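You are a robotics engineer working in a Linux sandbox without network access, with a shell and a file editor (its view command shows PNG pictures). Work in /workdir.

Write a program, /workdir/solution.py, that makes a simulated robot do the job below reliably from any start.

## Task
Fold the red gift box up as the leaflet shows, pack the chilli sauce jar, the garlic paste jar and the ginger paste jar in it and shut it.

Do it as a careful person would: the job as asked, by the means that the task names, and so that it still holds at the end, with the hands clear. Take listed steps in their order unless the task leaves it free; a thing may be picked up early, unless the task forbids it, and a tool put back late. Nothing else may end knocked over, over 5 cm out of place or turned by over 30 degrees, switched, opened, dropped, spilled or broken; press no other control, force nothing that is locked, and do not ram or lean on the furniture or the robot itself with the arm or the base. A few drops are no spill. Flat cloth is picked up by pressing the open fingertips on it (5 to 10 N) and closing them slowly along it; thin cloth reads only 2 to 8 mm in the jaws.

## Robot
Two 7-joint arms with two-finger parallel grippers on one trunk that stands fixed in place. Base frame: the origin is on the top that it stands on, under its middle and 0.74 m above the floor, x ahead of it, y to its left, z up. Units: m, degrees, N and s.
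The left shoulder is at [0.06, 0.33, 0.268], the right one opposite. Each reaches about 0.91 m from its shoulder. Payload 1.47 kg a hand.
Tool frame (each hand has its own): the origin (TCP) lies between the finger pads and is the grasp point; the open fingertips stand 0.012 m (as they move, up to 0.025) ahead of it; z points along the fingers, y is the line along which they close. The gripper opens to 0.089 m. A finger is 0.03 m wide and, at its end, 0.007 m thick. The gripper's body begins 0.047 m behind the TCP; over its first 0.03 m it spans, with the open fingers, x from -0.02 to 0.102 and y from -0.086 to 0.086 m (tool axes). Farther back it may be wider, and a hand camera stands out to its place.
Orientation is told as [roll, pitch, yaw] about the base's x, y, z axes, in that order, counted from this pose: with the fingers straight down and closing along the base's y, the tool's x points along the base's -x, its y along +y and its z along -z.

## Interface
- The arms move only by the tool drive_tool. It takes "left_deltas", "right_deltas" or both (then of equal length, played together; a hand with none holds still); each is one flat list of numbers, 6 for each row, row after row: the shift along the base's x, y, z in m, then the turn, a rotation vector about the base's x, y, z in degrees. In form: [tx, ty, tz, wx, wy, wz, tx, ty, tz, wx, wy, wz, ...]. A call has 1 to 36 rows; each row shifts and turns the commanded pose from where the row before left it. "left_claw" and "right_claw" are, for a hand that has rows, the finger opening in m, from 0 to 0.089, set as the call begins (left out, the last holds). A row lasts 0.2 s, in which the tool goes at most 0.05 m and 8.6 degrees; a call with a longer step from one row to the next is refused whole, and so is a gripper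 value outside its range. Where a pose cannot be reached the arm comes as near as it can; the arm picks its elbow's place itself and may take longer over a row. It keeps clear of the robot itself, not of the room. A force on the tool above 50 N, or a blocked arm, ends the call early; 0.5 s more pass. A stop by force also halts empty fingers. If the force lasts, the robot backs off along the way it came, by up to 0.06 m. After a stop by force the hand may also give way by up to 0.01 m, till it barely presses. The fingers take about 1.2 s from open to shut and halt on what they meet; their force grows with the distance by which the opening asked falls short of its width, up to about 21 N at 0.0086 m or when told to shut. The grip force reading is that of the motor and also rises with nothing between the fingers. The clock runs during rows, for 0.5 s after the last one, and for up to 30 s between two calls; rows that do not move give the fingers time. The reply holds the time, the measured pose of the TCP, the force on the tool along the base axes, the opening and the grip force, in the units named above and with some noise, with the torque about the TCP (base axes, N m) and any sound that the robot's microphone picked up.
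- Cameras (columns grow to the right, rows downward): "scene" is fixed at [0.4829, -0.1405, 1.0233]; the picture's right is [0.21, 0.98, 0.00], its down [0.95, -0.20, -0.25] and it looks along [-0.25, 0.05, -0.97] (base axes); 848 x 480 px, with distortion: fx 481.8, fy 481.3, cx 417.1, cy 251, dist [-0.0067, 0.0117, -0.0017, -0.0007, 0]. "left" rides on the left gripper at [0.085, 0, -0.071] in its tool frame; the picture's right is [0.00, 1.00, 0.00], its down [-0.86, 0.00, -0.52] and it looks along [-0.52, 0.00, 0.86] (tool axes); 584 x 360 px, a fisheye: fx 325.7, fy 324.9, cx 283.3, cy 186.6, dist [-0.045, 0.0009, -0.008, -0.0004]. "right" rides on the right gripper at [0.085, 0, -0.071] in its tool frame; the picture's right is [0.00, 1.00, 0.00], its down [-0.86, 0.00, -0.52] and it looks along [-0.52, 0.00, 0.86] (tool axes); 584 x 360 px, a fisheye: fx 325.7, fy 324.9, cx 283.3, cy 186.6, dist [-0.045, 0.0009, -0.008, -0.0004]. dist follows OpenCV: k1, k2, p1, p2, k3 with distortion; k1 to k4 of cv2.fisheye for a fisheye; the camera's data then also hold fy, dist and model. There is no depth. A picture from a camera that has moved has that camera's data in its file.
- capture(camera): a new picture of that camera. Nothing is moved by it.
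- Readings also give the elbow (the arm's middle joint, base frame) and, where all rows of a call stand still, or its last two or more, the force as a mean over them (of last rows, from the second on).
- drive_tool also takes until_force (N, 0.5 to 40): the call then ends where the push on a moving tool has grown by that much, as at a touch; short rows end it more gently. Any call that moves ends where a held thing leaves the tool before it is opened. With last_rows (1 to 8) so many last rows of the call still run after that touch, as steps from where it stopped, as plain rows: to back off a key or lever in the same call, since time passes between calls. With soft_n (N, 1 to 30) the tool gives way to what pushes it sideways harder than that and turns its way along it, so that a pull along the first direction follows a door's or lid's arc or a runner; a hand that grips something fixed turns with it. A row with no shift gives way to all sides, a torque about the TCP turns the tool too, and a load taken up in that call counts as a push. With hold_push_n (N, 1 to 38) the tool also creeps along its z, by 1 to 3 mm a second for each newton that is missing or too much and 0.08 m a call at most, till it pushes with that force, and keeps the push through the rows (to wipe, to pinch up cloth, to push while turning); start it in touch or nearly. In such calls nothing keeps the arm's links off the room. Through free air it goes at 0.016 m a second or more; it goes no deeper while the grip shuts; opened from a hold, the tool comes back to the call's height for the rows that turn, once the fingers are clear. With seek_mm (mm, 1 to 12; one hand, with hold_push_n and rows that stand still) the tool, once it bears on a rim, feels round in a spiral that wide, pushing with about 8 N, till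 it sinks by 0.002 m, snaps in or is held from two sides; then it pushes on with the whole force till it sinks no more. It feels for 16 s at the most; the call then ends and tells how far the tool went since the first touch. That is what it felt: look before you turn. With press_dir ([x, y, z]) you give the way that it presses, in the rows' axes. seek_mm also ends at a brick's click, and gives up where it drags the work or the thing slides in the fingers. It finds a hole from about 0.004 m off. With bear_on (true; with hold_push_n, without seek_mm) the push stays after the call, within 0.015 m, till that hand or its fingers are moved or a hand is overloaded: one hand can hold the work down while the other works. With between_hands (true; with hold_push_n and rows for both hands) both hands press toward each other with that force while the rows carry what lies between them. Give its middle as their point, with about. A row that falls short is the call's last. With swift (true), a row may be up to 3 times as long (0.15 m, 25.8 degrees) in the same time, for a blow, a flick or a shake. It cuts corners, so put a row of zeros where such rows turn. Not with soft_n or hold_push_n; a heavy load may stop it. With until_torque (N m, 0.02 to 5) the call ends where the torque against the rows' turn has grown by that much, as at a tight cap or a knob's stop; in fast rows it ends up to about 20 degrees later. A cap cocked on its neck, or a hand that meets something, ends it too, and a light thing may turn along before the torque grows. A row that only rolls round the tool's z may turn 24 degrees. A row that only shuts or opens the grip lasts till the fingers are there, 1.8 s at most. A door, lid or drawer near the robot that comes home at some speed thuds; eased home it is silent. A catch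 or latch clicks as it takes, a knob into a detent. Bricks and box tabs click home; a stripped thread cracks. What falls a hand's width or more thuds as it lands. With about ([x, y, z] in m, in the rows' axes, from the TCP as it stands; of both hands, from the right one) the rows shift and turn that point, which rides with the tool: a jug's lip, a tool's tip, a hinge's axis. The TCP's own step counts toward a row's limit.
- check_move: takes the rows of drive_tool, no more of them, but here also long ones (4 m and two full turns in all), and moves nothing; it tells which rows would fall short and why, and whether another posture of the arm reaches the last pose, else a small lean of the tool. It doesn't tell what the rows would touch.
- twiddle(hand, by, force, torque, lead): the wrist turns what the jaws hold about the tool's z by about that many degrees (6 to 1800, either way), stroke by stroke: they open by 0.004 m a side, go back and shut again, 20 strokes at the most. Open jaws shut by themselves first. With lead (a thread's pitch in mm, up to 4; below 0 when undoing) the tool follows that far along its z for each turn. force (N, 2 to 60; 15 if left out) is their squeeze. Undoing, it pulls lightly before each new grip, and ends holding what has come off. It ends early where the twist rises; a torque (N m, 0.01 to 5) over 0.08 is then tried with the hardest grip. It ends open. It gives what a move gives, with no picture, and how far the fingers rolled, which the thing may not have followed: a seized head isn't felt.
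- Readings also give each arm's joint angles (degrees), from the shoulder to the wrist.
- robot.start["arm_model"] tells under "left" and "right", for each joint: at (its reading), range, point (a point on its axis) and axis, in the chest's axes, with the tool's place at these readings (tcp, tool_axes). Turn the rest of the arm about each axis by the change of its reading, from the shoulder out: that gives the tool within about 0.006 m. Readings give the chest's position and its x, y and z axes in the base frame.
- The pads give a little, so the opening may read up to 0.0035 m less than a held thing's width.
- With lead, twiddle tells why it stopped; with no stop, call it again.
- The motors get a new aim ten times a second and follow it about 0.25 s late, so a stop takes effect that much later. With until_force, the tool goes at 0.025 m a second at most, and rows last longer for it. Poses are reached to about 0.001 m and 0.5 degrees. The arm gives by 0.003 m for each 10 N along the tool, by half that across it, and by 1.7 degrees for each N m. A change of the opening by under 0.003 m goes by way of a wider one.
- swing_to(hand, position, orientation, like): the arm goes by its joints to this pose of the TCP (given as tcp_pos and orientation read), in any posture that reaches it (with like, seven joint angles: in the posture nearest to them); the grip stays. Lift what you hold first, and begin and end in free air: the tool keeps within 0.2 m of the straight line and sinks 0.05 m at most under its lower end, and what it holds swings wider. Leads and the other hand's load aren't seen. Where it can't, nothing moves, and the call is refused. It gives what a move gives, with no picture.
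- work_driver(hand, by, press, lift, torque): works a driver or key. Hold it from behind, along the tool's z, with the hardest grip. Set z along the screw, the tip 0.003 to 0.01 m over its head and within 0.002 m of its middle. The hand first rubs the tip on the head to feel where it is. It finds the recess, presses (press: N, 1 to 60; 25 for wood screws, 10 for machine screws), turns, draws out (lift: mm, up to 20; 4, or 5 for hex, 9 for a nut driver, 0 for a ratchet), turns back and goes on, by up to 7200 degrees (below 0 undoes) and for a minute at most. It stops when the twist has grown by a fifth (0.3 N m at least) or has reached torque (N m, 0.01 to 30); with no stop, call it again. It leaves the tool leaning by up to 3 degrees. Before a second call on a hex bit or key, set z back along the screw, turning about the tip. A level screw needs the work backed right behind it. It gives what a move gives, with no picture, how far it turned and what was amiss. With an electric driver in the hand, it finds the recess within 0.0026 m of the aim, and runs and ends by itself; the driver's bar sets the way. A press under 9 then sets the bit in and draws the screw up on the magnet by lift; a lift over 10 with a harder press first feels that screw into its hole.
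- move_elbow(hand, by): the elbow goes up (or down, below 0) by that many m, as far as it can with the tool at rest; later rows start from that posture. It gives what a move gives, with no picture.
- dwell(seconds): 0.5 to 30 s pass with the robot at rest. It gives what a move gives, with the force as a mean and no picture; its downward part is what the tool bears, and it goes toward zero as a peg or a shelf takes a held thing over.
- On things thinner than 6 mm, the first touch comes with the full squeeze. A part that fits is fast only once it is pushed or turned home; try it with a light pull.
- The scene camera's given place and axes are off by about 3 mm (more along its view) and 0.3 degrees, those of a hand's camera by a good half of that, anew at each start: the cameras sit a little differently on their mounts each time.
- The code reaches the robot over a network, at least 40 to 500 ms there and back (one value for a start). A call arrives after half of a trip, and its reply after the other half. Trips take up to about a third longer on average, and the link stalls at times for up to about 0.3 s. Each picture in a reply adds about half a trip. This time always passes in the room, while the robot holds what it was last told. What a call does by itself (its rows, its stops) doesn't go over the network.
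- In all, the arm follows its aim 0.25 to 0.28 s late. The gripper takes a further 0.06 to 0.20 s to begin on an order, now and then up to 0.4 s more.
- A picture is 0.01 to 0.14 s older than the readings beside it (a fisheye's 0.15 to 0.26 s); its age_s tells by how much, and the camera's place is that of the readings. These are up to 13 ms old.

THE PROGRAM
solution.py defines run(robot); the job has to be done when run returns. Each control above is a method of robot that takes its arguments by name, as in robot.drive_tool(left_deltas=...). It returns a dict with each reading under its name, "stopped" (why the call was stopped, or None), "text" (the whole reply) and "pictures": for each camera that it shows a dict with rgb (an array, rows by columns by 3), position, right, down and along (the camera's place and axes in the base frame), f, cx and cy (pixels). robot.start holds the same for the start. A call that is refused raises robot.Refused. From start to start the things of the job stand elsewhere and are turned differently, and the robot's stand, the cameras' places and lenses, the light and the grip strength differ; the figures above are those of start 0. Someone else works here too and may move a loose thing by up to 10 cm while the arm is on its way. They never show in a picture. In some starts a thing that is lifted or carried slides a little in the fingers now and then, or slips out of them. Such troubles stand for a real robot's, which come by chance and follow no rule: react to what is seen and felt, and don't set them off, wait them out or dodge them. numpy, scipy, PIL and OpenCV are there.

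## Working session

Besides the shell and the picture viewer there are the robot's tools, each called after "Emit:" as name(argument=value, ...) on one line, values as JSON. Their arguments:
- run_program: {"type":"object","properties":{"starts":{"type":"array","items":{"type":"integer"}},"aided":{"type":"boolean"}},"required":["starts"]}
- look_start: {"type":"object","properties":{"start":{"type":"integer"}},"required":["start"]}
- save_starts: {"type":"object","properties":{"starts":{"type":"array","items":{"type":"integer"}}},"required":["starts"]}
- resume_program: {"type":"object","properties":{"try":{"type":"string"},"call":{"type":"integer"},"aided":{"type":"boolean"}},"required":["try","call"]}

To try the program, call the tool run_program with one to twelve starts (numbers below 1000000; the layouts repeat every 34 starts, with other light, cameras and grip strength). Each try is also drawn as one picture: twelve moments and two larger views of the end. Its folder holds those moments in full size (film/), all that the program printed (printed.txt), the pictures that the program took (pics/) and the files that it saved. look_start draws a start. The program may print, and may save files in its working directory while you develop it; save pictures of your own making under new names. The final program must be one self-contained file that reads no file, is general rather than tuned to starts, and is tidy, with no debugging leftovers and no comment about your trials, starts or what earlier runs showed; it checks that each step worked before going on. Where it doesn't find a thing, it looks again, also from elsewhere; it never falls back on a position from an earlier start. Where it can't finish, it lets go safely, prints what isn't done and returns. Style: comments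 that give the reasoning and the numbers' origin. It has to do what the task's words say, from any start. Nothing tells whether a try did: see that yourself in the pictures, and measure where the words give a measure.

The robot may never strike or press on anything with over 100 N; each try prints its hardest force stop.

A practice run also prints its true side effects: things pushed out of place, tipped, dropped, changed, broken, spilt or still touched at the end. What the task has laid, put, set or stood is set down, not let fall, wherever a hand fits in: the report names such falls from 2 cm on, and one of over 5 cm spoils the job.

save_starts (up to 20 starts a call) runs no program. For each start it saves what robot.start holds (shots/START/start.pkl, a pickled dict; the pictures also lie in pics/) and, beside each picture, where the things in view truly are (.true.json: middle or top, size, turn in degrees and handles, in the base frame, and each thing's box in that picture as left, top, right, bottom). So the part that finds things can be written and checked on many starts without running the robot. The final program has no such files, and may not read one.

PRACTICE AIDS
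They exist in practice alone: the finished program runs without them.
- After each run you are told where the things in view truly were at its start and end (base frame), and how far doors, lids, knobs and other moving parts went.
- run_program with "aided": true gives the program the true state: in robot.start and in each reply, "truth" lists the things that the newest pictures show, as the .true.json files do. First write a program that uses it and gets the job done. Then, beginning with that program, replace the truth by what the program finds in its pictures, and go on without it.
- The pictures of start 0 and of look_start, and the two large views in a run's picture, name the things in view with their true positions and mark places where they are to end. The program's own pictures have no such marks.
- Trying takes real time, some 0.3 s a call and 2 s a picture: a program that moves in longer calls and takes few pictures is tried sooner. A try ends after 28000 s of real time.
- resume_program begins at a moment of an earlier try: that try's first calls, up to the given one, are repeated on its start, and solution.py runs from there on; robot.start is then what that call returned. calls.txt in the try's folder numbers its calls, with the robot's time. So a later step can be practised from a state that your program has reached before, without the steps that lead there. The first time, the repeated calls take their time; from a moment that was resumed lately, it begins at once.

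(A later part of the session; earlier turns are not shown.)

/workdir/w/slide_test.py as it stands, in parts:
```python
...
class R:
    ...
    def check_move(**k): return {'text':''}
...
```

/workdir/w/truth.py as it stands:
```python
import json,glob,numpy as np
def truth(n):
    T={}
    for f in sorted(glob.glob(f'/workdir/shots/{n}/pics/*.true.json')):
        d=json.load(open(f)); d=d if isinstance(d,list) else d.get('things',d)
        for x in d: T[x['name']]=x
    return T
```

View /workdir/w/v0.png

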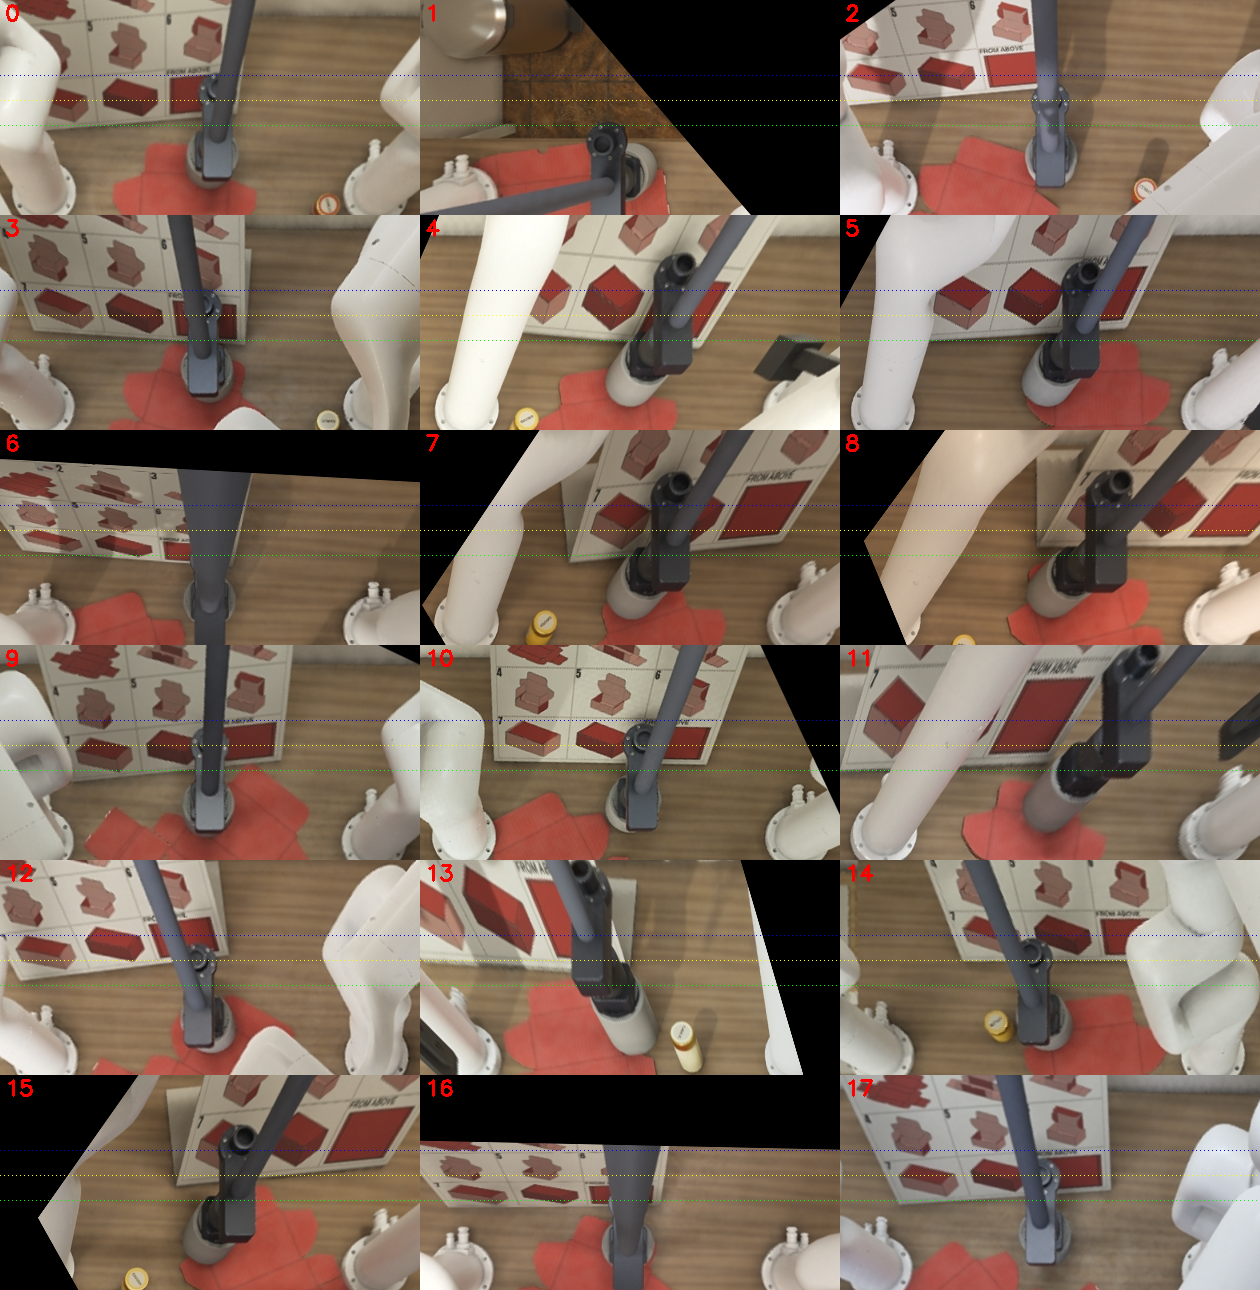

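```bash
cd /workdir && cat tr.sh; J=1 ./tr.sh 069_start53 36 220 | cut -c1-260 | head -90; cat w/mkplan.py w/h_plan2.py
```

```text
#!/bin/bash
# tr.sh run t0 t1 [grep]
d=$(ls -d /workdir/runs/$1* | head -1)
awk -v a=$2 -v b=$3 '$2>=a && $2<=b' $d/trace.txt | grep -E "${4:-.}" | cut -d'|' -f1${J:+,2} | cut -d' ' -f2-
36 stand_back<look_around L*385,149,252 F0,-0,0 w88.5 R*384,-151,250 F0,0,0 w88.9 ey305,-324  |[-1.1, -10.4, 23.4, 121.6, 11.8, 81.1, 28.2][21.1, -10.0, 2.4, 122.6, 8.7, 79.9, 30.9]
37 settle<stand_back L*386,149,256 F0,-0,0 w88.5 R*387,-151,256 F0,-0,0 w88.9 ey305,-327  |[-1.2, -10.5, 23.2, 121.1, 12.0, 81.8, 28.2][21.1, -9.4, 2.4, 121.1, 8.5, 81.2, 31.1]
41 mark<<module> L 386,149,256 F0,-0,-0 w88.5 R 387,-151,256 F0,0,-0 w88.9 ey305,-325  |[-1.2, -10.5, 23.2, 121.1, 12.0, 81.8, 28.2][21.1, -9.4, 2.4, 121.1, 8.5, 81.2, 31.1]
43 move_jar<<genexpr> L*386,316,257 F0,-0,1 w88.5 R 387,-151,256 F-0,0,0 w88.9 ey312,-325  |[-12.7, -16.8, 11.7, 127.1, 5.7, 84.3, 6.9][21.1, -9.4, 2.4, 121.1, 8.5, 81.2, 31.1]
45 move_jar<<genexpr> L 386,315,257 F1,-0,0 w88.5 R*388,-316,254 F-0,0,0 w88.9 ey312,-342  |[-12.7, -16.7, 11.8, 127.1, 5.6, 84.4, 7.0][11.2, -16.0, -9.4, 127.1, 0.5, 83.5, 12.3]
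49 move_jar<<genexpr> L*187,428,85 F0,-0,-0 w70.0 R 388,-315,254 F0,-0,-0 w88.9 ey273,-342  |[-32.9, -33.4, -8.3, 170.4, -2.5, 62.7, 7.7][11.2, -16.0, -9.4, 127.2, 0.4, 83.4, 12.4]
50 settle<move_jar L*187,428,82 F0,0,-0 w70.0 R 388,-315,254 F0,0,0 w88.9 ey274,-342  |[-33.0, -32.8, -8.5, 170.7, -2.7, 61.9, 7.5][11.2, -16.1, -9.4, 127.2, 0.4, 83.4, 12.4]
53 take_jar<move_jar L*185,428,34 F1,-0,0 w70.0 R 388,-315,254 F0,-0,0 w88.9 ey308,-342  |[-32.2, -20.8, -9.7, 173.2, -2.3, 47.4, 6.3][11.2, -16.1, -9.4, 127.2, 0.4, 83.4, 12.4]
56 pinch<take_jar L*185,428,34 F0,0,0 w45.2 R 388,-315,254 F0,0,0 w88.9 ey308,-342  |[-32.2, -20.9, -9.7, 173.2, -2.3, 47.4, 6.3][11.2, -16.0, -9.4, 127.2, 0.4, 83.4, 12.4]
59 move_jar<<genexpr> L*268,346,45 F0,-0,-1 w45.2 R 388,-315,254 F-0,-0,-0 w88.9 ey322,-342  |[-8.9, -12.5, 6.0, 163.7, 0.3, 48.6, -3.5][11.2, -16.0, -9.4, 127.2, 0.4, 83.4, 12.4]
60 set_jar_down<move_jar L*266,345,38 F-0,-0,-1 w45.2 R 388,-315,254 F0,0,0 w88.9 ey323,-342  |[-8.9, -11.4, 6.1, 164.2, 0.1, 46.9, -3.4][11.2, -16.1, -9.4, 127.2, 0.4, 83.4, 12.4]
61 set_jar_down<move_jar L*267,346,34 F0,0,-1 w45.2 R 388,-315,254 F0,-0,0 w88.9 ey325,-342 stopped in row 5 (left hand): the force on the tool changed  |[-9.0, -10.4, 6.0, 164.2, -0.1, 46.0, -3.4][11.2, -16.0, -9.4, 127.2, 0.4, 83.4, 12.4]
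63 leave_jar<move_jar L*267,346,34 F0,-0,-0 w55.7 R 388,-315,254 F0,0,-0 w88.9 ey325,-342  |[-9.0, -10.4, 6.0, 164.2, -0.1, 46.0, -3.4][11.2, -16.0, -9.4, 127.2, 0.4, 83.4, 12.4]
65 leave_jar<move_jar L*269,346,136 F0,0,0 w55.7 R 388,-315,254 F0,1,0 w88.9 ey313,-342  |[-8.2, -28.4, 4.9, 157.6, 0.9, 70.3, -4.9][11.2, -16.0, -9.4, 127.1, 0.4, 83.5, 12.4]
68 leave_jar<move_jar L*384,151,255 F0,0,-0 w55.7 R 388,-315,254 F1,-0,0 w88.9 ey310,-342  |[1.2, -10.5, 20.8, 121.5, 11.6, 81.7, 28.3][11.2, -16.1, -9.4, 127.2, 0.4, 83.4, 12.4]
70 stand_back<watch L*384,152,255 F0,-0,-0 w55.7 R*385,-151,256 F0,0,-0 w88.9 ey310,-325  |[1.2, -10.6, 20.8, 121.6, 11.6, 81.6, 28.2][19.8, -9.7, 3.6, 121.3, 8.7, 81.3, 31.0]
74 look_around<find_jars L*387,315,257 F0,0,-0 w88.4 R*384,-316,255 F0,-0,0 w88.9 ey317,-345  |[-7.3, -16.3, 7.2, 127.0, 4.4, 84.2, 8.2][10.0, -16.8, -8.4, 127.8, 0.5, 83.6, 12.2]
80 stand_back<look_around L*387,151,255 F0,-1,0 w88.4 R*385,-149,253 F-0,0,0 w88.9 ey312,-324  |[2.0, -10.0, 20.0, 121.1, 11.4, 81.6, 28.4][18.9, -9.5, 4.8, 121.5, 8.9, 80.8, 31.1]
83 move_jar<<genexpr> L*386,316,253 F1,-1,1 w88.4 R 385,-149,253 F0,-0,-0 w88.9 ey320,-324  |[-6.6, -16.2, 6.3, 127.7, 4.3, 83.5, 8.2][18.9, -9.5, 4.8, 121.6, 8.9, 80.8, 31.0]
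85 move_jar<<genexpr> L 386,315,253 F1,-0,-0 w88.4 R*385,-312,255 F-0,-1,-0 w88.9 ey320,-341  |[-6.6, -16.2, 6.4, 127.6, 4.3, 83.5, 8.4][9.2, -16.6, -7.2, 127.6, 1.1, 83.6, 12.3]
91 move_jar<<genexpr> L 386,316,253 F0,0,-0 w88.4 R*61,-204,83 F0,0,-0 w70.1 ey320,-430  |[-6.6, -16.2, 6.4, 127.6, 4.3, 83.5, 8.4][58.0, -35.4, 28.9, 170.4, 18.6, 71.6, -7.7]
92 settle<move_jar L 386,316,253 F0,-0,0 w88.4 R*63,-205,82 F0,0,-0 w70.1 ey320,-427  |[-6.6, -16.2, 6.4, 127.6, 4.3, 83.5, 8.4][57.7, -35.1, 28.8, 170.5, 18.4, 71.2, -7.9]
95 take_jar<move_jar L 386,316,253 F0,0,-0 w88.4 R*65,-207,34 F-0,1,-0 w70.1 ey320,-371  |[-6.6, -16.2, 6.4, 127.6, 4.3, 83.5, 8.4][55.3, -22.2, 32.4, 173.2, 18.6, 55.8, -6.9]
97 pinch<take_jar L 386,316,253 F0,-0,-0 w88.4 R*65,-207,34 F0,0,0 w45.2 ey320,-371  |[-6.6, -16.2, 6.4, 127.6, 4.3, 83.5, 8.4][55.4, -22.2, 32.4, 173.2, 18.7, 55.8, -6.9]
101 move_jar<<genexpr> L 386,315,253 F-0,-0,0 w88.4 R*270,-344,47 F0,-0,-1 w45.2 ey320,-335  |[-6.6, -16.2, 6.4, 127.6, 4.3, 83.5, 8.4][2.9, -4.9, -5.5, 156.4, -2.3, 56.5, -0.7]
103 settle<move_jar L 386,316,253 F0,0,-0 w88.4 R*268,-344,46 F0,0,-1 w45.2 ey320,-335  |[-6.6, -16.2, 6.4, 127.6, 4.3, 83.5, 8.4][2.7, -4.9, -5.8, 156.7, -1.7, 56.2, -1.5]
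104 set_jar_down<move_jar L 386,316,253 F1,-0,0 w88.4 R*268,-345,38 F-0,1,-2 w45.2 ey320,-334  |[-6.6, -16.2, 6.4, 127.6, 4.3, 83.5, 8.4][2.6, -3.4, -5.9, 157.0, -1.6, 54.4, -1.7]
105 set_jar_down<move_jar L 386,315,253 F-0,-1,-1 w88.4 R*267,-346,34 F-0,0,-0 w45.2 ey320,-335 stopped in row 5 (right hand): the force on the tool changed |[-6.6, -16.2, 6.4, 127.6, 4.3, 83.5, 8.4][2.5, -2.7, -6.0, 157.2, -1.8, 53.5, -1.8]
107 leave_jar<move_jar L 386,316,253 F-0,0,-0 w88.4 R*267,-346,34 F-0,0,-0 w55.6 ey320,-335  |[-6.6, -16.2, 6.4, 127.6, 4.3, 83.5, 8.4][2.5, -2.7, -6.0, 157.2, -1.8, 53.5, -1.8]
109 leave_jar<move_jar L 386,316,253 F-0,1,0 w88.4 R*269,-343,135 F-1,-1,0 w55.6 ey320,-339  |[-6.6, -16.2, 6.4, 127.6, 4.3, 83.5, 8.4][2.6, -19.3, -4.8, 151.6, -2.5, 75.6, -0.5]
112 leave_jar<move_jar L 386,316,253 F0,1,0 w88.4 R*385,-149,254 F0,-0,0 w55.6 ey320,-320  |[-6.6, -16.2, 6.4, 127.6, 4.3, 83.5, 8.4][12.8, -9.5, 10.3, 121.2, 9.9, 81.3, 30.1]
114 stand_back<watch L*386,150,255 F0,0,0 w88.4 R*385,-149,255 F-0,-0,1 w55.6 ey313,-320  |[2.8, -10.1, 19.4, 121.2, 11.4, 81.6, 28.7][12.8, -9.5, 10.3, 121.2, 9.9, 81.3, 30.1]
115 swing<stand_back L 385,150,255 F-0,-0,-0 w88.4 R 385,-149,255 F-0,-1,0 w55.6 ey307,-320  |[-4.7, -10.8, 26.4, 121.3, 12.6, 81.9, 27.6][12.8, -9.5, 10.3, 121.2, 9.9, 81.3, 30.1]
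119 move_jar<<genexpr> L*386,312,257 F0,0,-0 w88.4 R 385,-149,255 F0,-0,-0 w55.6 ey307,-320  |[-15.4, -16.8, 14.6, 127.0, 6.5, 84.4, 6.6][12.8, -9.5, 10.3, 121.2, 9.9, 81.3, 30.1]
120 move_jar<<genexpr> L 386,312,257 F-1,-0,-0 w88.4 R*385,-314,258 F-1,-1,1 w55.6 ey307,-335  |[-15.4, -16.8, 14.7, 127.0, 6.4, 84.4, 6.8][3.4, -16.7, -2.3, 127.3, 2.1, 84.0, 10.9]
127 move_jar<<genexpr> L*-7,228,83 F-0,-1,-1 w69.6 R 385,-313,258 F-0,0,0 w55.6 ey493,-335  |[64.6, -49.0, 43.5, 173.1, 37.7, 82.0, -3.7][3.5, -16.7, -2.2, 127.4, 2.1, 84.0, 11.0]
128 settle<move_jar L*-7,228,83 F-0,0,-0 w69.6 R 385,-313,258 F0,0,-0 w55.6 ey493,-335  |[64.6, -49.0, 43.5, 173.1, 37.7, 82.0, -3.7][3.5, -16.7, -2.1, 127.3, 2.1, 84.0, 11.0]
129 take_jar<move_jar L*-7,228,83 F0,-0,0 w69.6 R 385,-313,258 F0,-0,0 w55.6 ey493,-335  |[64.6, -49.0, 43.5, 173.1, 37.7, 82.0, -3.7][3.5, -16.7, -2.2, 127.3, 2.1, 84.0, 11.0]
131 move_jar<<genexpr> L*-7,228,83 F-0,0,-0 w69.6 R 385,-313,258 F0,0,0 w55.6 ey493,-335  |[64.6, -49.0, 43.5, 173.1, 37.7, 82.0, -3.7][3.5, -16.7, -2.2, 127.4, 2.1, 84.0, 11.0]
136 move_jar<<genexpr> L*385,315,255 F0,0,0 w69.6 R 385,-313,258 F0,0,-0 w55.6 ey333,-335  |[0.7, -16.4, -0.1, 127.5, 2.9, 83.8, 9.9][3.5, -16.7, -2.1, 127.4, 2.1, 84.0, 11.0]
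138 stand_back<watch L*385,149,256 F-0,-0,-0 w69.6 R*387,-151,256 F0,0,0 w55.6 ey318,-322  |[9.9, -9.9, 13.1, 121.3, 10.4, 81.3, 29.7][12.3, -9.6, 10.6, 121.0, 9.6, 81.3, 30.0]
139 swing<stand_back L 385,150,255 F1,1,-0 w69.6 R 387,-151,256 F-1,-1,-1 w55.6 ey304,-322  |[-6.9, -11.0, 28.3, 121.2, 12.9, 81.9, 27.1][12.3, -9.6, 10.6, 121.1, 9.6, 81.3, 30.0]
140 settle<stand_back L 385,150,255 F0,0,0 w69.6 R*385,-149,254 F-0,0,0 w55.6 ey304,-322  |[-6.8, -10.9, 28.3, 121.1, 12.9, 82.0, 27.1][12.4, -9.6, 10.6, 121.3, 10.1, 81.3, 29.9]
144 look_around<find_jars L*388,317,258 F0,0,0 w88.6 R*385,-314,254 F0,-0,-0 w88.4 ey309,-336  |[-14.8, -16.3, 13.5, 126.5, 5.8, 84.5, 6.3][3.0, -16.2, -2.1, 127.6, 2.3, 83.6, 10.5]
150 stand_back<look_around L*386,151,256 F0,-1,0 w88.6 R*383,-150,256 F-0,0,-0 w88.4 ey306,-320  |[-5.2, -10.6, 26.6, 120.9, 12.5, 82.1, 27.3][12.1, -10.2, 10.9, 121.8, 10.2, 81.2, 29.8]
153 move_jar<<genexpr> L*384,316,254 F-0,-0,0 w88.6 R 383,-150,256 F1,-1,-0 w88.4 ey304,-320  |[-16.2, -17.2, 14.7, 127.8, 6.4, 84.0, 5.8][12.1, -10.2, 10.9, 121.8, 10.2, 81.2, 29.8]
155 move_jar<<genexpr> L 384,316,254 F1,-0,1 w88.6 R*386,-314,256 F1,-1,0 w88.4 ey304,-333  |[-16.2, -17.2, 14.8, 127.8, 6.3, 84.0, 5.9][2.7, -16.4, -1.9, 127.4, 2.6, 83.8, 10.3]
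161 move_jar<<genexpr> L*-7,230,97 F-0,0,0 w69.6 R 385,-314,256 F-1,0,-0 w88.4 ey499,-336  |[57.2, -57.1, 49.1, 171.1, 40.5, 91.0, -9.2][2.8, -16.5, -1.9, 127.5, 2.5, 83.8, 10.4]
163 get_clear<<module> L*-7,229,98 F0,-0,0 w69.6 R 385,-314,256 F-0,0,-0 w88.4 ey502,-336  |[57.2, -57.1, 49.0, 171.0, 40.5, 91.1, -9.1][2.8, -16.5, -1.9, 127.5, 2.5, 83.8, 10.4]
165 get_clear<<module> L*4,188,177 F0,-0,-0 w69.6 R 385,-314,256 F-1,-0,-0 w88.4 ey468,-336  |[49.4, -53.4, 40.4, 157.0, 28.5, 99.6, -9.7][2.8, -16.5, -1.9, 127.5, 2.5, 83.8, 10.4]
166 get_clear<<module> L*4,189,177 F-0,0,-0 w69.6 R 385,-314,256 F-0,0,0 w88.4 ey468,-336  |[49.4, -53.3, 40.5, 157.0, 28.5, 99.5, -9.7][2.8, -16.5, -1.9, 127.5, 2.5, 83.8, 10.4]
170 stand_back<watch L*385,152,253 F0,0,-0 w69.6 R*384,-148,252 F-0,0,0 w88.4 ey311,-322  |[0.0, -11.1, 22.0, 122.2, 11.8, 80.8, 28.2][11.9, -9.9, 11.3, 122.0, 10.3, 80.7, 29.9]
171 settle<stand_back L 385,152,253 F0,-0,-0 w69.6 R*385,-150,255 F-0,0,0 w88.4 ey311,-322  |[0.0, -11.1, 22.0, 122.2, 11.8, 80.8, 28.2][11.7, -9.8, 11.1, 121.4, 10.2, 81.2, 29.7]
174 look_around<find_jars L*385,316,254 F-0,0,0 w88.3 R*383,-314,258 F-0,0,0 w88.4 ey315,-334  |[-8.5, -17.1, 8.0, 128.2, 4.7, 83.1, 8.0][2.5, -16.9, -1.6, 127.5, 2.5, 84.2, 10.4]
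180 look_around<find_jars L*287,31,298 F-0,-0,0 w88.3 R 383,-314,258 F-0,-0,0 w88.4 ey350,-334  |[27.5, -23.7, 17.3, 128.2, 15.5, 73.0, -80.7][2.5, -16.9, -1.6, 127.5, 2.5, 84.2, 10.4]
185 look_around<find_jars L*386,315,253 F-1,-0,-0 w88.3 R 383,-314,258 F-0,-1,-0 w88.4 ey318,-334  |[-8.9, -16.8, 8.4, 128.0, 4.9, 83.1, 8.2][2.5, -16.9, -1.6, 127.5, 2.5, 84.2, 10.4]
190 look_around<find_jars L 386,315,253 F0,-0,-0 w88.3 R*290,-29,300 F-0,0,0 w88.4 ey318,-364  |[-8.8, -16.8, 8.5, 128.1, 4.8, 83.0, 8.1][38.4, -22.2, 8.3, 127.5, 11.4, 72.3, -77.0]
195 look_around<find_jars L 386,315,253 F1,-0,-0 w88.3 R*385,-315,256 F0,0,-0 w88.4 ey318,-332  |[-8.8, -16.8, 8.5, 128.1, 4.8, 83.0, 8.1][2.1, -16.4, -1.3, 127.4, 2.4, 83.9, 10.2]
198 look_around<find_jars L*270,376,268 F-0,-0,0 w88.3 R 385,-315,256 F-0,0,-0 w88.4 ey319,-332  |[-4.9, -59.9, -7.9, 154.4, -3.2, 81.2, -43.7][2.1, -16.5, -1.3, 127.4, 2.4, 83.9, 10.2]
200 look_around<find_jars L*386,315,252 F-0,-0,0 w88.3 R 385,-315,256 F-0,0,-0 w88.4 ey316,-332  |[-10.8, -16.6, 10.3, 127.9, 5.1, 83.3, 7.7][2.1, -16.5, -1.3, 127.4, 2.4, 83.9, 10.2]
203 look_around<find_jars L 386,315,252 F-0,-0,-0 w88.3 R*270,-374,272 F0,-0,-0 w88.4 ey316,-366  |[-10.8, -16.6, 10.2, 127.9, 5.2, 83.2, 7.5][6.3, -61.2, -14.2, 153.5, -9.9, 82.9, -35.1]
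205 look_around<find_jars L 386,315,252 F-0,0,-1 w88.3 R*383,-316,257 F-1,1,-0 w88.4 ey316,-332  |[-10.8, -16.6, 10.2, 127.9, 5.2, 83.2, 7.5][2.5, -17.0, -1.7, 127.6, 2.1, 84.0, 10.5]
207 stand_back<look_around L*387,148,252 F0,-1,0 w88.3 R*386,-149,256 F0,1,0 w88.4 ey310,-320  |[-1.2, -10.1, 23.5, 121.4, 11.9, 81.0, 28.3][11.6, -9.8, 11.5, 121.2, 9.9, 81.2, 30.0]
209 settle<stand_back L*384,151,256 F-0,-0,-0 w88.3 R 386,-150,256 F-0,0,0 w88.4 ey310,-320  |[-1.3, -11.0, 23.2, 121.6, 12.1, 81.6, 28.0][11.6, -9.8, 11.5, 121.2, 9.9, 81.2, 30.0]
212 move_jar<<genexpr> L*380,318,259 F-1,1,1 w88.3 R 386,-150,256 F-0,0,0 w88.4 ey313,-320  |[-9.7, -18.0, 8.6, 128.1, 4.9, 84.4, 7.1][11.6, -9.8, 11.5, 121.2, 9.9, 81.2, 30.0]
214 move_jar<<genexpr> L 380,318,259 F-1,-1,-0 w88.3 R*386,-315,255 F0,-0,-0 w88.4 ey313,-332  |[-9.6, -17.9, 8.7, 128.1, 4.9, 84.4, 7.3][2.2, -16.5, -1.4, 127.6, 2.4, 83.5, 10.3]
import sys; sys.path.insert(0,'/workdir/w')
from truth import truth
import numpy as np
WALL={2:533,23:530,0:581,3:578,12:631,27:631,19:728,7:773,14:773,22:677,13:530,30:530}; L=[]
for n in range(34):
    T=truth(n); b=T['red gift box']; J=[(np.array(x['centre'][:2])*1000).round().tolist() for k,x in T.items() if k.endswith('jar')]
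    L.append(((np.array(b['centre'][:2])*1000).round().tolist(),b['yaw'],J,WALL.get(n,max(530,max(j[1] for j in J)+220))))
open('/workdir/w/h_plan2.py','w').write(open('/workdir/w/h_plan.py').read().replace('__LAY__',repr(L)))

def HOOK(job,spy):
    import random
    arms=job.arms
    for hand in SIGN: arms.go(hand,aside(hand).pose,jaws=70)
    LAY=[([251.0, -59.0], 88.0, [[97.0, 223.0], [310.0, 214.0], [270.0, -418.0]], 581), ([81.0, -163.0], -83.0, [[363.0, -459.0], [22.0, -480.0], [184.0, 200.0]], 530), ([247.0, -183.0], 73.0, [[64.0, 182.0], [176.0, 149.0], [194.0, -553.0]], 533), ([228.0, -85.0], 73.0, [[277.0, 185.0], [101.0, 232.0], [226.0, -417.0]], 578), ([264.0, -21.0], 99.0, [[220.0, 286.0], [348.0, 202.0], [108.0, -225.0]], 530), ([212.0, 105.0], 91.0, [[280.0, 383.0], [350.0, 283.0], [252.0, -320.0]], 603.0), ([284.0, -133.0], 108.0, [[285.0, 204.0], [127.0, 213.0], [308.0, -416.0]], 530), ([271.0, 104.0], 108.0, [[332.0, 442.0], [227.0, 437.0], [85.0, -189.0]], 773), ([210.0, 102.0], 105.0, [[237.0, 387.0], [357.0, 287.0], [132.0, -200.0]], 607.0), ([174.0, -34.0], 51.0, [[291.0, 341.0], [342.0, 253.0], [274.0, -328.0]], 561.0), ([259.0, -89.0], 118.0, [[340.0, 157.0], [158.0, 197.0], [171.0, -427.0]], 530), ([241.0, -53.0], 81.0, [[181.0, 286.0], [329.0, 294.0], [164.0, -561.0]], 530), ([219.0, -43.0], 60.0, [[256.0, 339.0], [296.0, 213.0], [280.0, -372.0]], 631), ([186.0, -88.0], 99.0, [[287.0, 149.0], [62.0, 118.0], [198.0, -611.0]], 530), ([233.0, 119.0], 97.0, [[304.0, 372.0], [-13.0, 450.0], [9.0, -91.0]], 773), ([185.0, 155.0], 113.0, [[303.0, 363.0], [160.0, 538.0], [104.0, -154.0]], 758.0), ([242.0, -114.0], 70.0, [[352.0, 127.0], [287.0, 235.0], [349.0, -325.0]], 530), ([271.0, -60.0], 130.0, [[130.0, 166.0], [360.0, 249.0], [193.0, -465.0]], 530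), ([242.0, 118.0], 95.0, [[293.0, 371.0], [92.0, 541.0], [239.0, -172.0]], 761.0), ([191.0, 81.0], 96.0, [[-5.0, 228.0], [187.0, 428.0], [64.0, -205.0]], 728), ([163.0, -21.0], 115.0, [[228.0, 235.0], [36.0, 223.0], [226.0, -364.0]], 530), ([246.0, 187.0], 110.0, [[264.0, 411.0], [158.0, 532.0], [199.0, -318.0]], 752.0), ([283.0, 22.0], 78.0, [[225.0, 300.0], [29.0, 215.0], [251.0, -313.0]], 677), ([165.0, -139.0], 57.0, [[196.0, 246.0], [261.0, 125.0], [249.0, -393.0]], 530), ([239.0, -197.0], 125.0, [[200.0, 135.0], [72.0, 169.0], [273.0, -514.0]], 530), ([260.0, -34.0], 93.0, [[269.0, 340.0], [19.0, 179.0], [51.0, -228.0]], 560.0), ([184.0, 90.0], 82.0, [[289.0, 363.0], [136.0, 468.0], [209.0, -179.0]], 688.0), ([227.0, -56.0], 119.0, [[258.0, 222.0], [220.0, 320.0], [234.0, -360.0]], 631), ([257.0, -137.0], 82.0, [[252.0, 204.0], [77.0, 220.0], [-4.0, -499.0]], 530), ([272.0, -147.0], 118.0, [[234.0, 186.0], [179.0, 261.0], [274.0, -460.0]], 530), ([228.0, -103.0], 102.0, [[291.0, 145.0], [95.0, 178.0], [272.0, -419.0]], 530), ([216.0, 115.0], 84.0, [[356.0, 301.0], [269.0, 414.0], [331.0, -362.0]], 634.0), ([186.0, -85.0], 75.0, [[295.0, 238.0], [195.0, 277.0], [188.0, -426.0]], 530), ([259.0, 8.0], 102.0, [[113.0, 177.0], [340.0, 270.0], [300.0, -341.0]], 530)]
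    rnd=np.random.default_rng(1); bad=0; n=0
    for k,(c,yaw,jars,wall) in enumerate(LAY):
        job.latched=set(); job.box=Box(c,yaw); job.right_end=-440.; job.left_wall=wall
        job.note_jars([vec(*j) for j in jars]); out=[]; n0=spy.n
        for it in range(6):
            aw=job.awkward_jars()
            if not aw: break
            for jar in aw:
                p=job.plan(jar,ALL_TILTS,job.ways_to_a_spare_place)
                if p:
                    g=p[1][-1]; e=p[2][-1]; out.append(f"{p[0][0]}{g.tilt:.0f}")
                    job.jars=[j if j is not jar else vec(e.x,e.y) for j in job.jars]; break
            else: out.append('FAIL '+str(np.round(aw).tolist())); break
        job.latched={1,-1}; job.box=Box(*PACKING_PLACE)
        for it in range(5):
            if not job.jars: break
            for jar in sorted(job.jars,key=lambda j:-j[0]):
                p=job.plan(jar,PACKING_TILTS,job.ways_into_the_box)
                if p:
                    e=p[2][-1]; out.append(f"P{p[0][0]}")
                    job.jars=[j for j in job.jars if j is not jar]; job.packed.append((job.box.axes.T@(vec(e.x,e.y,0)-job.box.centre))[:2]); break
            else: out.append('PACKFAIL '+str(np.round(job.jars).tolist())); break
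        if 'FAIL' in ' '.join(out) or spy.n-n0>16: print(k,wall,*out,spy.n-n0)
    # coverage map for one jar, wall at 560
    job.latched=set(); job.box=Box((250,0),90); job.left_wall=560
    for x in range(-40,400,55):
        row=''
        for y in range(520,-640,-40):
            jar=vec(x,y); job.jars=[jar]; job.packed=[]; job.right_end=min(-440,y); job.left_wall=max(560,y+130)
            if min(length(jar-s) for s in SHOULDER.values())<92 or length(jar-(0,0))<85: row+='O'; continue
            if not job.awkward_jars(): row+='.'; continue
            p=job.plan(jar,ALL_TILTS,job.ways_to_a_spare_place); row+=p[0][0] if p else 'X'
        print(f'{x:4d}',row)
    raise SystemExit
```

```bash
cd /workdir && awk '$2>=118 && $2<=132' runs/069_start53/calls.txt | cut -c1-160; cat w/dev.py; grep -h "" runs/056_start19/trace.txt | awk '$2>=100 && $2<=150' | cut -d'|' -f1,2 | cut -c1-230 | head -30
```

```text
66 118.8 s drive_tool
67 120.5 s drive_tool
68 120.7 s check_move
69 120.8 s check_move
70 127.2 s drive_tool
71 128.4 s drive_tool
72 128.4 s capture
73 129.3 s drive_tool
74 130.7 s drive_tool

# ======================= development harness (never part of the final file) =======================
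import pickle, base64, json, zlib, copy, time as _time
TN={'front wall':'front','back wall':'back','lid':'lid','tuck flap':'flap'}
for _s,_e in (('left','-'),('right','+')):
    for _a,_b in (('front ear','front ear'),('back ear','back ear'),('lid wing','wing'),('outer wall','outer'),('wall top','ridge'),('inner wall','inner')): TN[_s+' '+_a]=_b+_e
class Spy:
    def __init__(s,r): s.r=r; s.start=r.start; s.Refused=r.Refused; s.truth={}; s.fresh={}; s.shots=[]; s.t=0; s.n=0; s.fmax=0; s.ymax=0
    def __getattr__(s,k):
        def f(**kw):
            o=getattr(s.r,k)(**kw); s.n+=1
            if 'time_s' in o: s.t=o['time_s']
            if 'left_elbow' in o: s.last=o; P,X,_=s.job.arms.skeleton('left',np.array(o['left_joint angles'])); s.ymax=max(s.ymax,(P[3,1]+130*abs(X[3,1])+58*length(X[3,[0,2]]))/1000)
            if k=='capture':
                t={x['name'].replace('red gift box ',''):x for x in o.get('truth') or []}; s.truth.update(t); s.fresh.update(t)
                s.shots.append((kw['camera'],int(o['pictures'][kw['camera']]['rgb'].sum())))
            elif k!='check_move':
                s.fresh={}
                import sys; fr=sys._getframe(1); names=[]
                while fr and len(names)<3:
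                    if fr.f_code.co_name not in ('move','go','note','<lambda>','carry_out','run','move_both'): names.append(fr.f_code.co_name)
                    fr=fr.f_back
                with open('trace.txt','a') as tf: tf.write(f"{s.n} {s.t:.0f} {'<'.join(names[:2])} "+' '.join(h[0].upper()+('*' if h+'_deltas' in kw else ' ')+','.join(f'{x*1000:.0f}' for x in o[h+'_tcp_pos'])+' F'+','.join(f'{x:.0f}' for x in o.get(h+'_mean force',o[h+'_wrist_force']))+f" w{o[h+'_width']*1000:.1f}" for h in SIGN)+f" ey{o['left_elbow'][1]*1000:.0f},{o['right_elbow'][1]*1000:.0f} {(o['stopped'] or '')[:60]} |{o['left_joint angles']}{o['right_joint angles']}\n")
                if o.get('stopped') and 'until_force' not in kw and 'held thing' not in o['stopped']: print('  STOP',s.t,o['stopped'][:90])
                for l in o['text'].split('\n'):
                    if l.startswith('heard'): log('  **',l,s.t)
            return o
        return f
def log(*a,**k):
    with open('log.txt','a') as f: print(*a,file=f)
def true_box(t):
    if 'red gift box' not in t: return None
    loc={'left outer wall':(-98.3,0),'right outer wall':(98.3,0),'front wall':(0,-56.5),'back wall':(0,56.5)}
    A=[(0,0)]; W=[t['red gift box']['centre'][:2]]
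    for k in loc:
        if k in t: A.append(loc[k]); W.append(t[k]['pivot'][:2])
    A=np.array(A,float)@[1,1j]; W=np.array(W)@[1000,1000j]
    a=np.angle(((W-W.mean())*np.conj(A-A.mean())).sum()+8000*np.exp(1j*np.radians(t['red gift box']['yaw'])))
    c=(W-A*np.exp(1j*a)).mean(); return vec(c.real,c.imag,0),float(np.degrees(a))
def true_folds(t): return {TN[k]:x['now'] for k,x in t.items() if k in TN and 'now' in x}
def short(f): return ' '.join(f"{''.join(w[0] for w in k.rstrip('+-').split())+k[-1]*(k[-1] in '+-') if k!='flap' else 'tf'}={v:.0f}" for k,v in sorted(f.items()) if abs(v)>1.5)
def install(job,spy):
    E=job.eyes; look0=E.look; recs=[]
    def look(*a,**k):
        n=len(spy.shots); v=look0(*a,**k)
        with open('looks.pkl','ab') as f: pickle.dump(dict(t=spy.t,tag=getattr(job,'tag',''),shots=spy.shots[n:],truth=dict(spy.fresh),reading={k:x for k,x in job.arms.reading.items() if k not in ('pictures','text','truth')},folds=dict(job.box.folds) if job.box else None,box=(job.box.centre,job.box.yaw) if job.box else None),f)
        return v
    E.look=look; fit0=E.fit
    def fit(*a,**k): E.last=fit0(*a,**k); return E.last
    E.fit=fit
    if USE_TRUTH:
        def locate(box,views,unsure=()):
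            tb=true_box(spy.fresh) or true_box(spy.truth); box.centre,box.yaw=tb; box.folds.update(true_folds(spy.fresh))
            if 'lid' not in spy.fresh and box.folds['wing-']>80 and 'lid' in unsure: box.folds['lid']=90
            return True
        E.locate=locate; E.calibrate=lambda *a:None
        E.has_moved=lambda box,views:bool(true_box(spy.fresh)) and length(true_box(spy.fresh)[0]-box.centre)>8
        def find_jars(views,near=None):
            J=[vec(*x['centre'][:2])*1000 for k,x in spy.truth.items() if k.endswith('jar')]
            return J if near is None else sorted(J,key=lambda j:length(j-near))[:1]
        E.find_jars=find_jars
def report(job,spy,tag):
    b=job.box; tb=true_box(spy.fresh); tf=true_folds(spy.fresh)
    err='' if not tb else ' err %.1f %.1f %.2f'%(*(b.centre-tb[0])[:2],b.yaw-tb[1])
    est={k:b.folds[k] for k in b.folds if not tf or (k in tf and abs(tf[k]-b.folds[k])>4)}
    (print if 'FAIL' in tag or spy.ymax>job.left_wall/1000-0.01 else log)(f"[{spy.t:.0f}s] {tag}: box {b.centre[0]:.0f},{b.centre[1]:.0f},{b.yaw:.0f}{'' if USE_TRUTH else err} {short(tf)}{' | est '+short(est) if est and not USE_TRUTH else ''} ey{spy.ymax:.2f}",flush=True); spy.ymax=0
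def mark(job,spy,name):
    job.arms.note(spy.dwell(seconds=0.5))
    st={k:v for k,v in job.__dict__.items() if k not in ('arms','eyes','views','box')}
    ey={k:v for k,v in job.eyes.__dict__.items() if k not in ('robot','arms') and not callable(v)}
    blob=base64.b64encode(zlib.compress(pickle.dumps((st,job.box.__dict__,ey,{h:tuple(p) for h,p in job.arms.aim.items()},spy.truth,spy.start['arm_model'])))).decode()
    with open('marks.txt','a') as f: f.write(json.dumps([name,spy.t,blob])+'\n')
def run(robot):
    spy=Spy(robot); first=0
    if RESUME:
        st,bx,ey,aim,spy.truth,spy.start['arm_model']=pickle.loads(zlib.decompress(base64.b64decode(RESUME[2])))
    job=spy.job=Job(spy); install(job,spy); steps=job.steps()
    if RESUME:
        job.__dict__.update(st); job.box=Box((0,0),0); job.box.__dict__.update(bx); job.eyes.__dict__.update(ey); job.arms.aim={h:Pose(*p) for h,p in aim.items()}; first=int(RESUME[0])
    else:
        job.tag='survey'; job.survey(); report(job,spy,'survey'); log('jars',np.round(job.jars).astype(int).tolist(),'wall',job.left_wall)
    if "HOOK" in globals():
        try: HOOK(job,spy)
        except SystemExit: return
    try:
        for i in range(first,min(LAST+1,len(steps))):
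            job.tag=str(i); mark(job,spy,str(i)); job.carry_out(steps[i]); report(job,spy,f'{i} {steps[i].what}')
            if steps[i].with_jars: log('  jars',np.round(job.jars).astype(int).tolist(),np.round(job.packed).astype(int).tolist())
    except (Unfinished,Trouble,robot.Refused) as e:
        report(job,spy,f'FAILED at {i}: {e}'); job.get_clear()
    print('ended',job.tag,'calls',spy.n,'cpu',round(_time.process_time()))
42 101 move_jar<<genexpr> L*-7,229,84 F-0,-0,-0 w70.1 R 384,-317,254 F0,-0,0 w56.5 ey546,-336  |[84.6, -56.6, 27.7, 179.1, 30.9, 77.2, 8.7][4.5, -16.8, -3.8, 128.0, 1.8, 83.3, 10.6]
44 106 take_jar<move_jar L*-6,229,35 F0,-0,1 w70.1 R 384,-317,254 F0,-0,0 w56.5 ey426,-336  |[145.8, -60.2, -70.4, 181.0, -50.4, 67.8, 62.6][4.5, -16.8, -3.8, 128.0, 1.8, 83.3, 10.6]
45 109 pinch<take_jar L*-6,229,35 F-0,0,0 w45.5 R 384,-317,254 F0,0,0 w56.5 ey426,-336  |[145.7, -60.2, -70.4, 181.0, -50.4, 67.8, 62.6][4.5, -16.8, -3.8, 128.0, 1.8, 83.3, 10.6]
46 114 move_jar<<genexpr> L*268,344,47 F0,-0,-1 w45.5 R 384,-317,254 F-0,0,-1 w56.5 ey596,-336  |[72.2, -66.2, -83.1, 158.2, -59.8, 83.9, 46.0][4.5, -16.8, -3.8, 128.0, 1.8, 83.3, 10.6]
47 115 set_jar_down<move_jar L*268,345,40 F0,1,-1 w45.5 R 384,-317,254 F-1,-1,0 w56.5 ey598,-336  |[72.9, -65.9, -85.0, 157.9, -60.7, 83.0, 45.7][4.5, -16.8, -3.8, 128.0, 1.8, 83.3, 10.6]
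48 117 set_jar_down<move_jar L*268,344,35 F0,1,1 w45.5 R 384,-317,254 F0,0,-0 w56.5 ey596,-336 stopped in row 5 (left hand): the force on the tool changed  |[73.6, -65.5, -86.3, 157.9, -61.5, 82.2, 46.0][4.5, -16.8, -3.8, 128.0, 1
49 119 leave_jar<move_jar L*268,344,35 F0,0,0 w56.1 R 384,-317,254 F-0,0,0 w56.5 ey596,-336  |[73.6, -65.5, -86.3, 157.9, -61.6, 82.2, 46.0][4.5, -16.8, -3.8, 128.0, 1.8, 83.3, 10.6]
50 121 leave_jar<move_jar L*268,345,135 F-0,0,-1 w56.1 R 384,-317,254 F-0,0,0 w56.5 ey596,-336  |[68.7, -68.1, -64.7, 153.4, -44.2, 95.3, 44.1][4.5, -16.7, -3.8, 128.0, 1.8, 83.3, 10.6]
51 125 leave_jar<move_jar L*385,152,256 F-0,-0,0 w56.1 R 384,-317,254 F0,1,0 w56.5 ey482,-336  |[110.0, -41.5, -68.5, 120.2, -25.1, 87.3, 63.8][4.5, -16.8, -3.8, 128.0, 1.8, 83.3, 10.6]
52 127 stand_back<watch L*385,152,256 F-0,0,0 w56.1 R*385,-150,254 F-0,0,-0 w56.5 ey483,-322  |[110.1, -41.4, -68.6, 120.1, -25.1, 87.2, 63.8][13.6, -9.9, 9.5, 121.7, 9.8, 80.8, 30.1]
56 133 mark<<module> L 385,152,256 F-0,-0,0 w56.1 R 385,-150,254 F-0,0,0 w56.5 ey480,-322  |[110.0, -41.5, -68.5, 120.2, -25.1, 87.2, 63.8][13.6, -9.9, 9.5, 121.7, 9.8, 80.8, 30.1]
57 137 raise_front_wall<<module> L*342,186,144 F-0,-0,-0 w0.0 R*161,62,94 F0,1,-0 w0.1 ey533,-294  |[92.4, -49.1, -61.7, 151.0, -46.6, 66.6, 70.4][42.9, -4.8, 33.8, 149.5, 1.5, 25.4, -20.6]
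58 139 pin<raise_front_wall L 342,186,144 F0,0,-0 w0.0 R*162,61,39 F0,0,-0 w0.1 ey533,-254  |[92.4, -49.1, -61.7, 151.0, -46.5, 66.6, 70.4][42.1, 7.3, 31.0, 150.0, -19.9, 15.3, -4.6]
62 143 pin<raise_front_wall L 342,186,144 F0,-0,0 w0.0 R*163,62,29 F-0,-2,5 w0.1 ey533,-246  |[92.4, -49.1, -61.7, 151.0, -46.5, 66.6, 70.4][43.9, 9.6, 28.3, 149.4, -25.0, 14.0, -0.8]
63 145 press<pin L 342,186,144 F0,0,0 w0.0 R*163,62,29 F-1,-2,8 w0.1 ey533,-246  |[92.4, -49.1, -61.7, 151.0, -46.5, 66.6, 70.4][43.9, 9.6, 28.2, 149.5, -25.1, 13.9, -0.8]
64 146 press<pin L 342,186,144 F-0,0,0 w0.0 R*163,62,29 F-1,-3,11 w0.1 ey533,-245  |[92.4, -49.1, -61.7, 151.0, -46.5, 66.6, 70.4][43.9, 9.7, 28.2, 149.4, -25.2, 14.0, -0.6]
65 148 press<pin L 342,186,144 F0,0,-0 w0.0 R*163,62,29 F-2,-5,17 w0.1 ey533,-245  |[92.4, -49.1, -61.7, 151.0, -46.5, 66.6, 70.4][44.1, 9.7, 28.1, 149.3, -25.4, 14.2, -0.4]
66 150 press<pin L 342,186,144 F-0,-0,-0 w0.0 R*163,62,28 F-4,-6,23 w0.1 ey533,-245  |[92.4, -49.1, -61.7, 151.0, -46.5, 66.6, 70.4][44.0, 9.8, 28.1, 149.2, -25.5, 14.2, -0.4]
```

```bash
cd /workdir && cp solution.py w/prev_solution.py && cat > solution.py <<'E'
def run(robot):
    def show(tag,o): print(tag,'|',' / '.join(l for l in o['text'].splitlines() if not l.startswith(('right_','chest','left_wrist','left_ft','left_width','left_grip','time')))[:600])
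    show('check',robot.check_move(left_deltas=[0,0,-0.049,0,0,0]))
    show('check small',robot.check_move(left_deltas=[0,0,-0.0049,0,0,0]*10))
    show('touch',robot.drive_tool(left_deltas=[0,0,-0.004,0,0,0]*2,until_force=6))
    show('plain',robot.drive_tool(left_deltas=[0,0,-0.024,0,0,0]))
    try: show('elbow',robot.move_elbow(hand='left',by=0.03))
    except robot.Refused as e: print(e)
    show('check',robot.check_move(left_deltas=[0,0,-0.02,0,0,0]))
    show('plain',robot.drive_tool(left_deltas=[0,0,-0.005,0,0,0]*4))
E
```

```text
(no output)
```

Emit:
resume_program(try="069_start53", call=71)

```text
start 53: the program ran to its end; ended at 133 s after 7 calls; force stops 0; side effects: none; picture: runs/070_start53/film.png
truly, at the start (base frame, m): red gift box middle [0.191, 0.081, 0.002], turned 96.0 degrees; chilli sauce jar middle [-0.005, 0.228, 0.021], turned 168.0 degrees; red gift box inside top [0.187, 0.08, 0.003], turned 96.0 degrees; garlic paste jar middle [0.187, 0.428, 0.02], turned 148.0 degrees; ginger paste jar middle [0.064, -0.205, 0.02], turned -26.0 degrees; red gift box left front ear middle [0.29, -0.03, 0.002], turned to 0.0 degrees (shut 90.0, open 0.0); red gift box front wall middle [0.279, 0.089, 0.002], turned to -0.0 degrees (shut 90.0, open 0.0); red gift box left outer wall middle [0.204, -0.05, 0.002], turned to 0.0 degrees (shut 90.0, open 0.0); red gift box right front ear middle [0.266, 0.209, 0.002], turned to -0.0 degrees (shut 90.0, open 0.0); red gift box left wall top middle [0.207, -0.085, 0.002], turned to -0.0 degrees (shut 90.0, open 0.0); red gift box left inner wall middle [0.211, -0.121, 0.002], turned to -0.0 degrees (shut 90.0, open 0.0); red gift box right inner wall middle [0.171, 0.282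, 0.002], turned to -0.0 degrees (shut 90.0, open 0.0); red gift box right outer wall middle [0.178, 0.211, 0.002], turned to 0.0 degrees (shut 90.0, open 0.0); red gift box right wall top middle [0.174, 0.247, 0.002], turned to -0.0 degrees (shut 90.0, open 0.0); red gift box left back ear middle [0.116, -0.048, 0.002], turned to 0.0 degrees (shut 90.0, open 0.0); red gift box back wall middle [0.102, 0.072, 0.002], turned to -0.0 degrees (shut 90.0, open 0.0)
truly, at the end (base frame, m): red gift box middle [0.191, 0.081, 0.002], turned 96.0 degrees; chilli sauce jar middle [-0.005, 0.228, 0.021], turned 168.0 degrees; red gift box inside top [0.187, 0.08, 0.003], turned 96.0 degrees; garlic paste jar middle [0.268, 0.346, 0.02], turned 102.0 degrees; ginger paste jar middle [0.269, -0.346, 0.02], turned -101.0 degrees; red gift box right lid wing middle [0.004, 0.174, 0.002], turned to -0.0 degrees (shut 90.0, open 0.0); red gift box right back ear middle [0.092, 0.191, 0.002], turned to 0.0 degrees (shut 90.0, open 0.0); red gift box lid middle [0.015, 0.063, 0.002], turned to -0.0 degrees (shut 90.0, open 0.0); red gift box right wall top middle [0.174, 0.247, 0.002], turned to -0.0 degrees (shut 90.0, open 0.0); red gift box tuck flap middle [-0.068, 0.055, 0.002], turned to -0.0 degrees (shut 90.0, open 0.0); red gift box right outer wall middle [0.178, 0.211, 0.002], turned to 0.0 degrees (shut 90.0, open 0.0); red gift box right inner wall middle [0.171, 0.282, 0.002], turned to -0.0 degrees (shut 90.0, open 0.0); red gift box back wall middle [0.102, 0.072, 0.002], turned to -0.0 degrees (shut 90.0, open 0.0); gift box leaflet middle [-0.221, 0.059, 0.133], turned 90.0 degrees; red gift box right front ear middle [0.266, 0.209, 0.002], turned to -0.0 degrees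 (shut 90.0, open 0.0); red gift box left lid wing middle [0.026, -0.047, 0.002], turned to 0.0 degrees (shut 90.0, open 0.0)
truly, parts that move: red gift box left front ear turns from 90 (shut) to 0 (open) degrees: 0 at the start, 0 to 0 on the way, 0 at the end; red gift box front wall turns from 90 (shut) to 0 (open) degrees: -0 at the start, -0 to -0 on the way, -0 at the end; red gift box left outer wall turns from 90 (shut) to 0 (open) degrees: 0 at the start, 0 to 0 on the way, 0 at the end; red gift box right front ear turns from 90 (shut) to 0 (open) degrees: -0 at the start, -0 to -0 on the way, -0 at the end; red gift box left wall top turns from 90 (shut) to 0 (open) degrees: -0 at the start, -0 to -0 on the way, -0 at the end; red gift box left inner wall turns from 90 (shut) to 0 (open) degrees: -0 at the start, -0 to -0 on the way, -0 at the end; red gift box right inner wall turns from 90 (shut) to 0 (open) degrees: -0 at the start, -0 to -0 on the way, -0 at the end; red gift box right outer wall turns from 90 (shut) to 0 (open) degrees: 0 at the start, 0 to 0 on the way, 0 at the end
check | every row is in reach
check small | left hand would fall short: row 4, 5 (row 4: the arm would meet the robot's body; short by 0.003 m and 0.0 degrees; another posture of the arm reaches the last pose)
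touch | left_tcp_pos: [-0.008, 0.2286, 0.0782] / left_orientation: [0.0, -27.9, 105.0] / left_joint angles: [65.6, -47.3, 43.4, 173.5, 38.0, 80.0, -3.1] / left_elbow: [-0.0523, 0.4881, 0.4932] / left hand out of reach, approached as far as the arm can: row 2 (row 2: the arm would meet the robot's body; short by 0.004 m and 0.0 degrees) / left joints allow a turn about the tool's z of: [80.0, 0.0]
plain | left_tcp_pos: [-0.0079, 0.2285, 0.0783] / left_orientation: [0.1, -27.9, 105.0] / left_joint angles: [65.6, -47.4, 43.4, 173.5, 38.0, 80.1, -3.1] / left_elbow: [-0.0539, 0.4884, 0.4952] / left hand out of reach, approached as far as the arm can: row 1 (row 1: the arm would meet the robot's body; short by 0.024 m and 0.0 degrees) / left joints allow a turn about the tool's z of: [80.0, 0.0]
elbow | left_tcp_pos: [-0.0079, 0.2286, 0.0782] / left_orientation: [0.1, -27.9, 104.9] / left_joint angles: [81.6, -40.4, 24.6, 174.8, 27.1, 72.8, 7.1] / left_elbow: [0.0178, 0.477, 0.5203]
check | every row is in reach
plain | left_tcp_pos: [-0.0057, 0.2266, 0.0579] / left_orientation: [0.0, -28.0, 105.0] / left_joint angles: [80.8, -34.2, 26.2, 175.7, 28.3, 65.9, 5.9] / left_elbow: [0.015, 0.4504, 0.5379] / left joints allow a turn about the tool's z of: [80.0, 0.0]
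```

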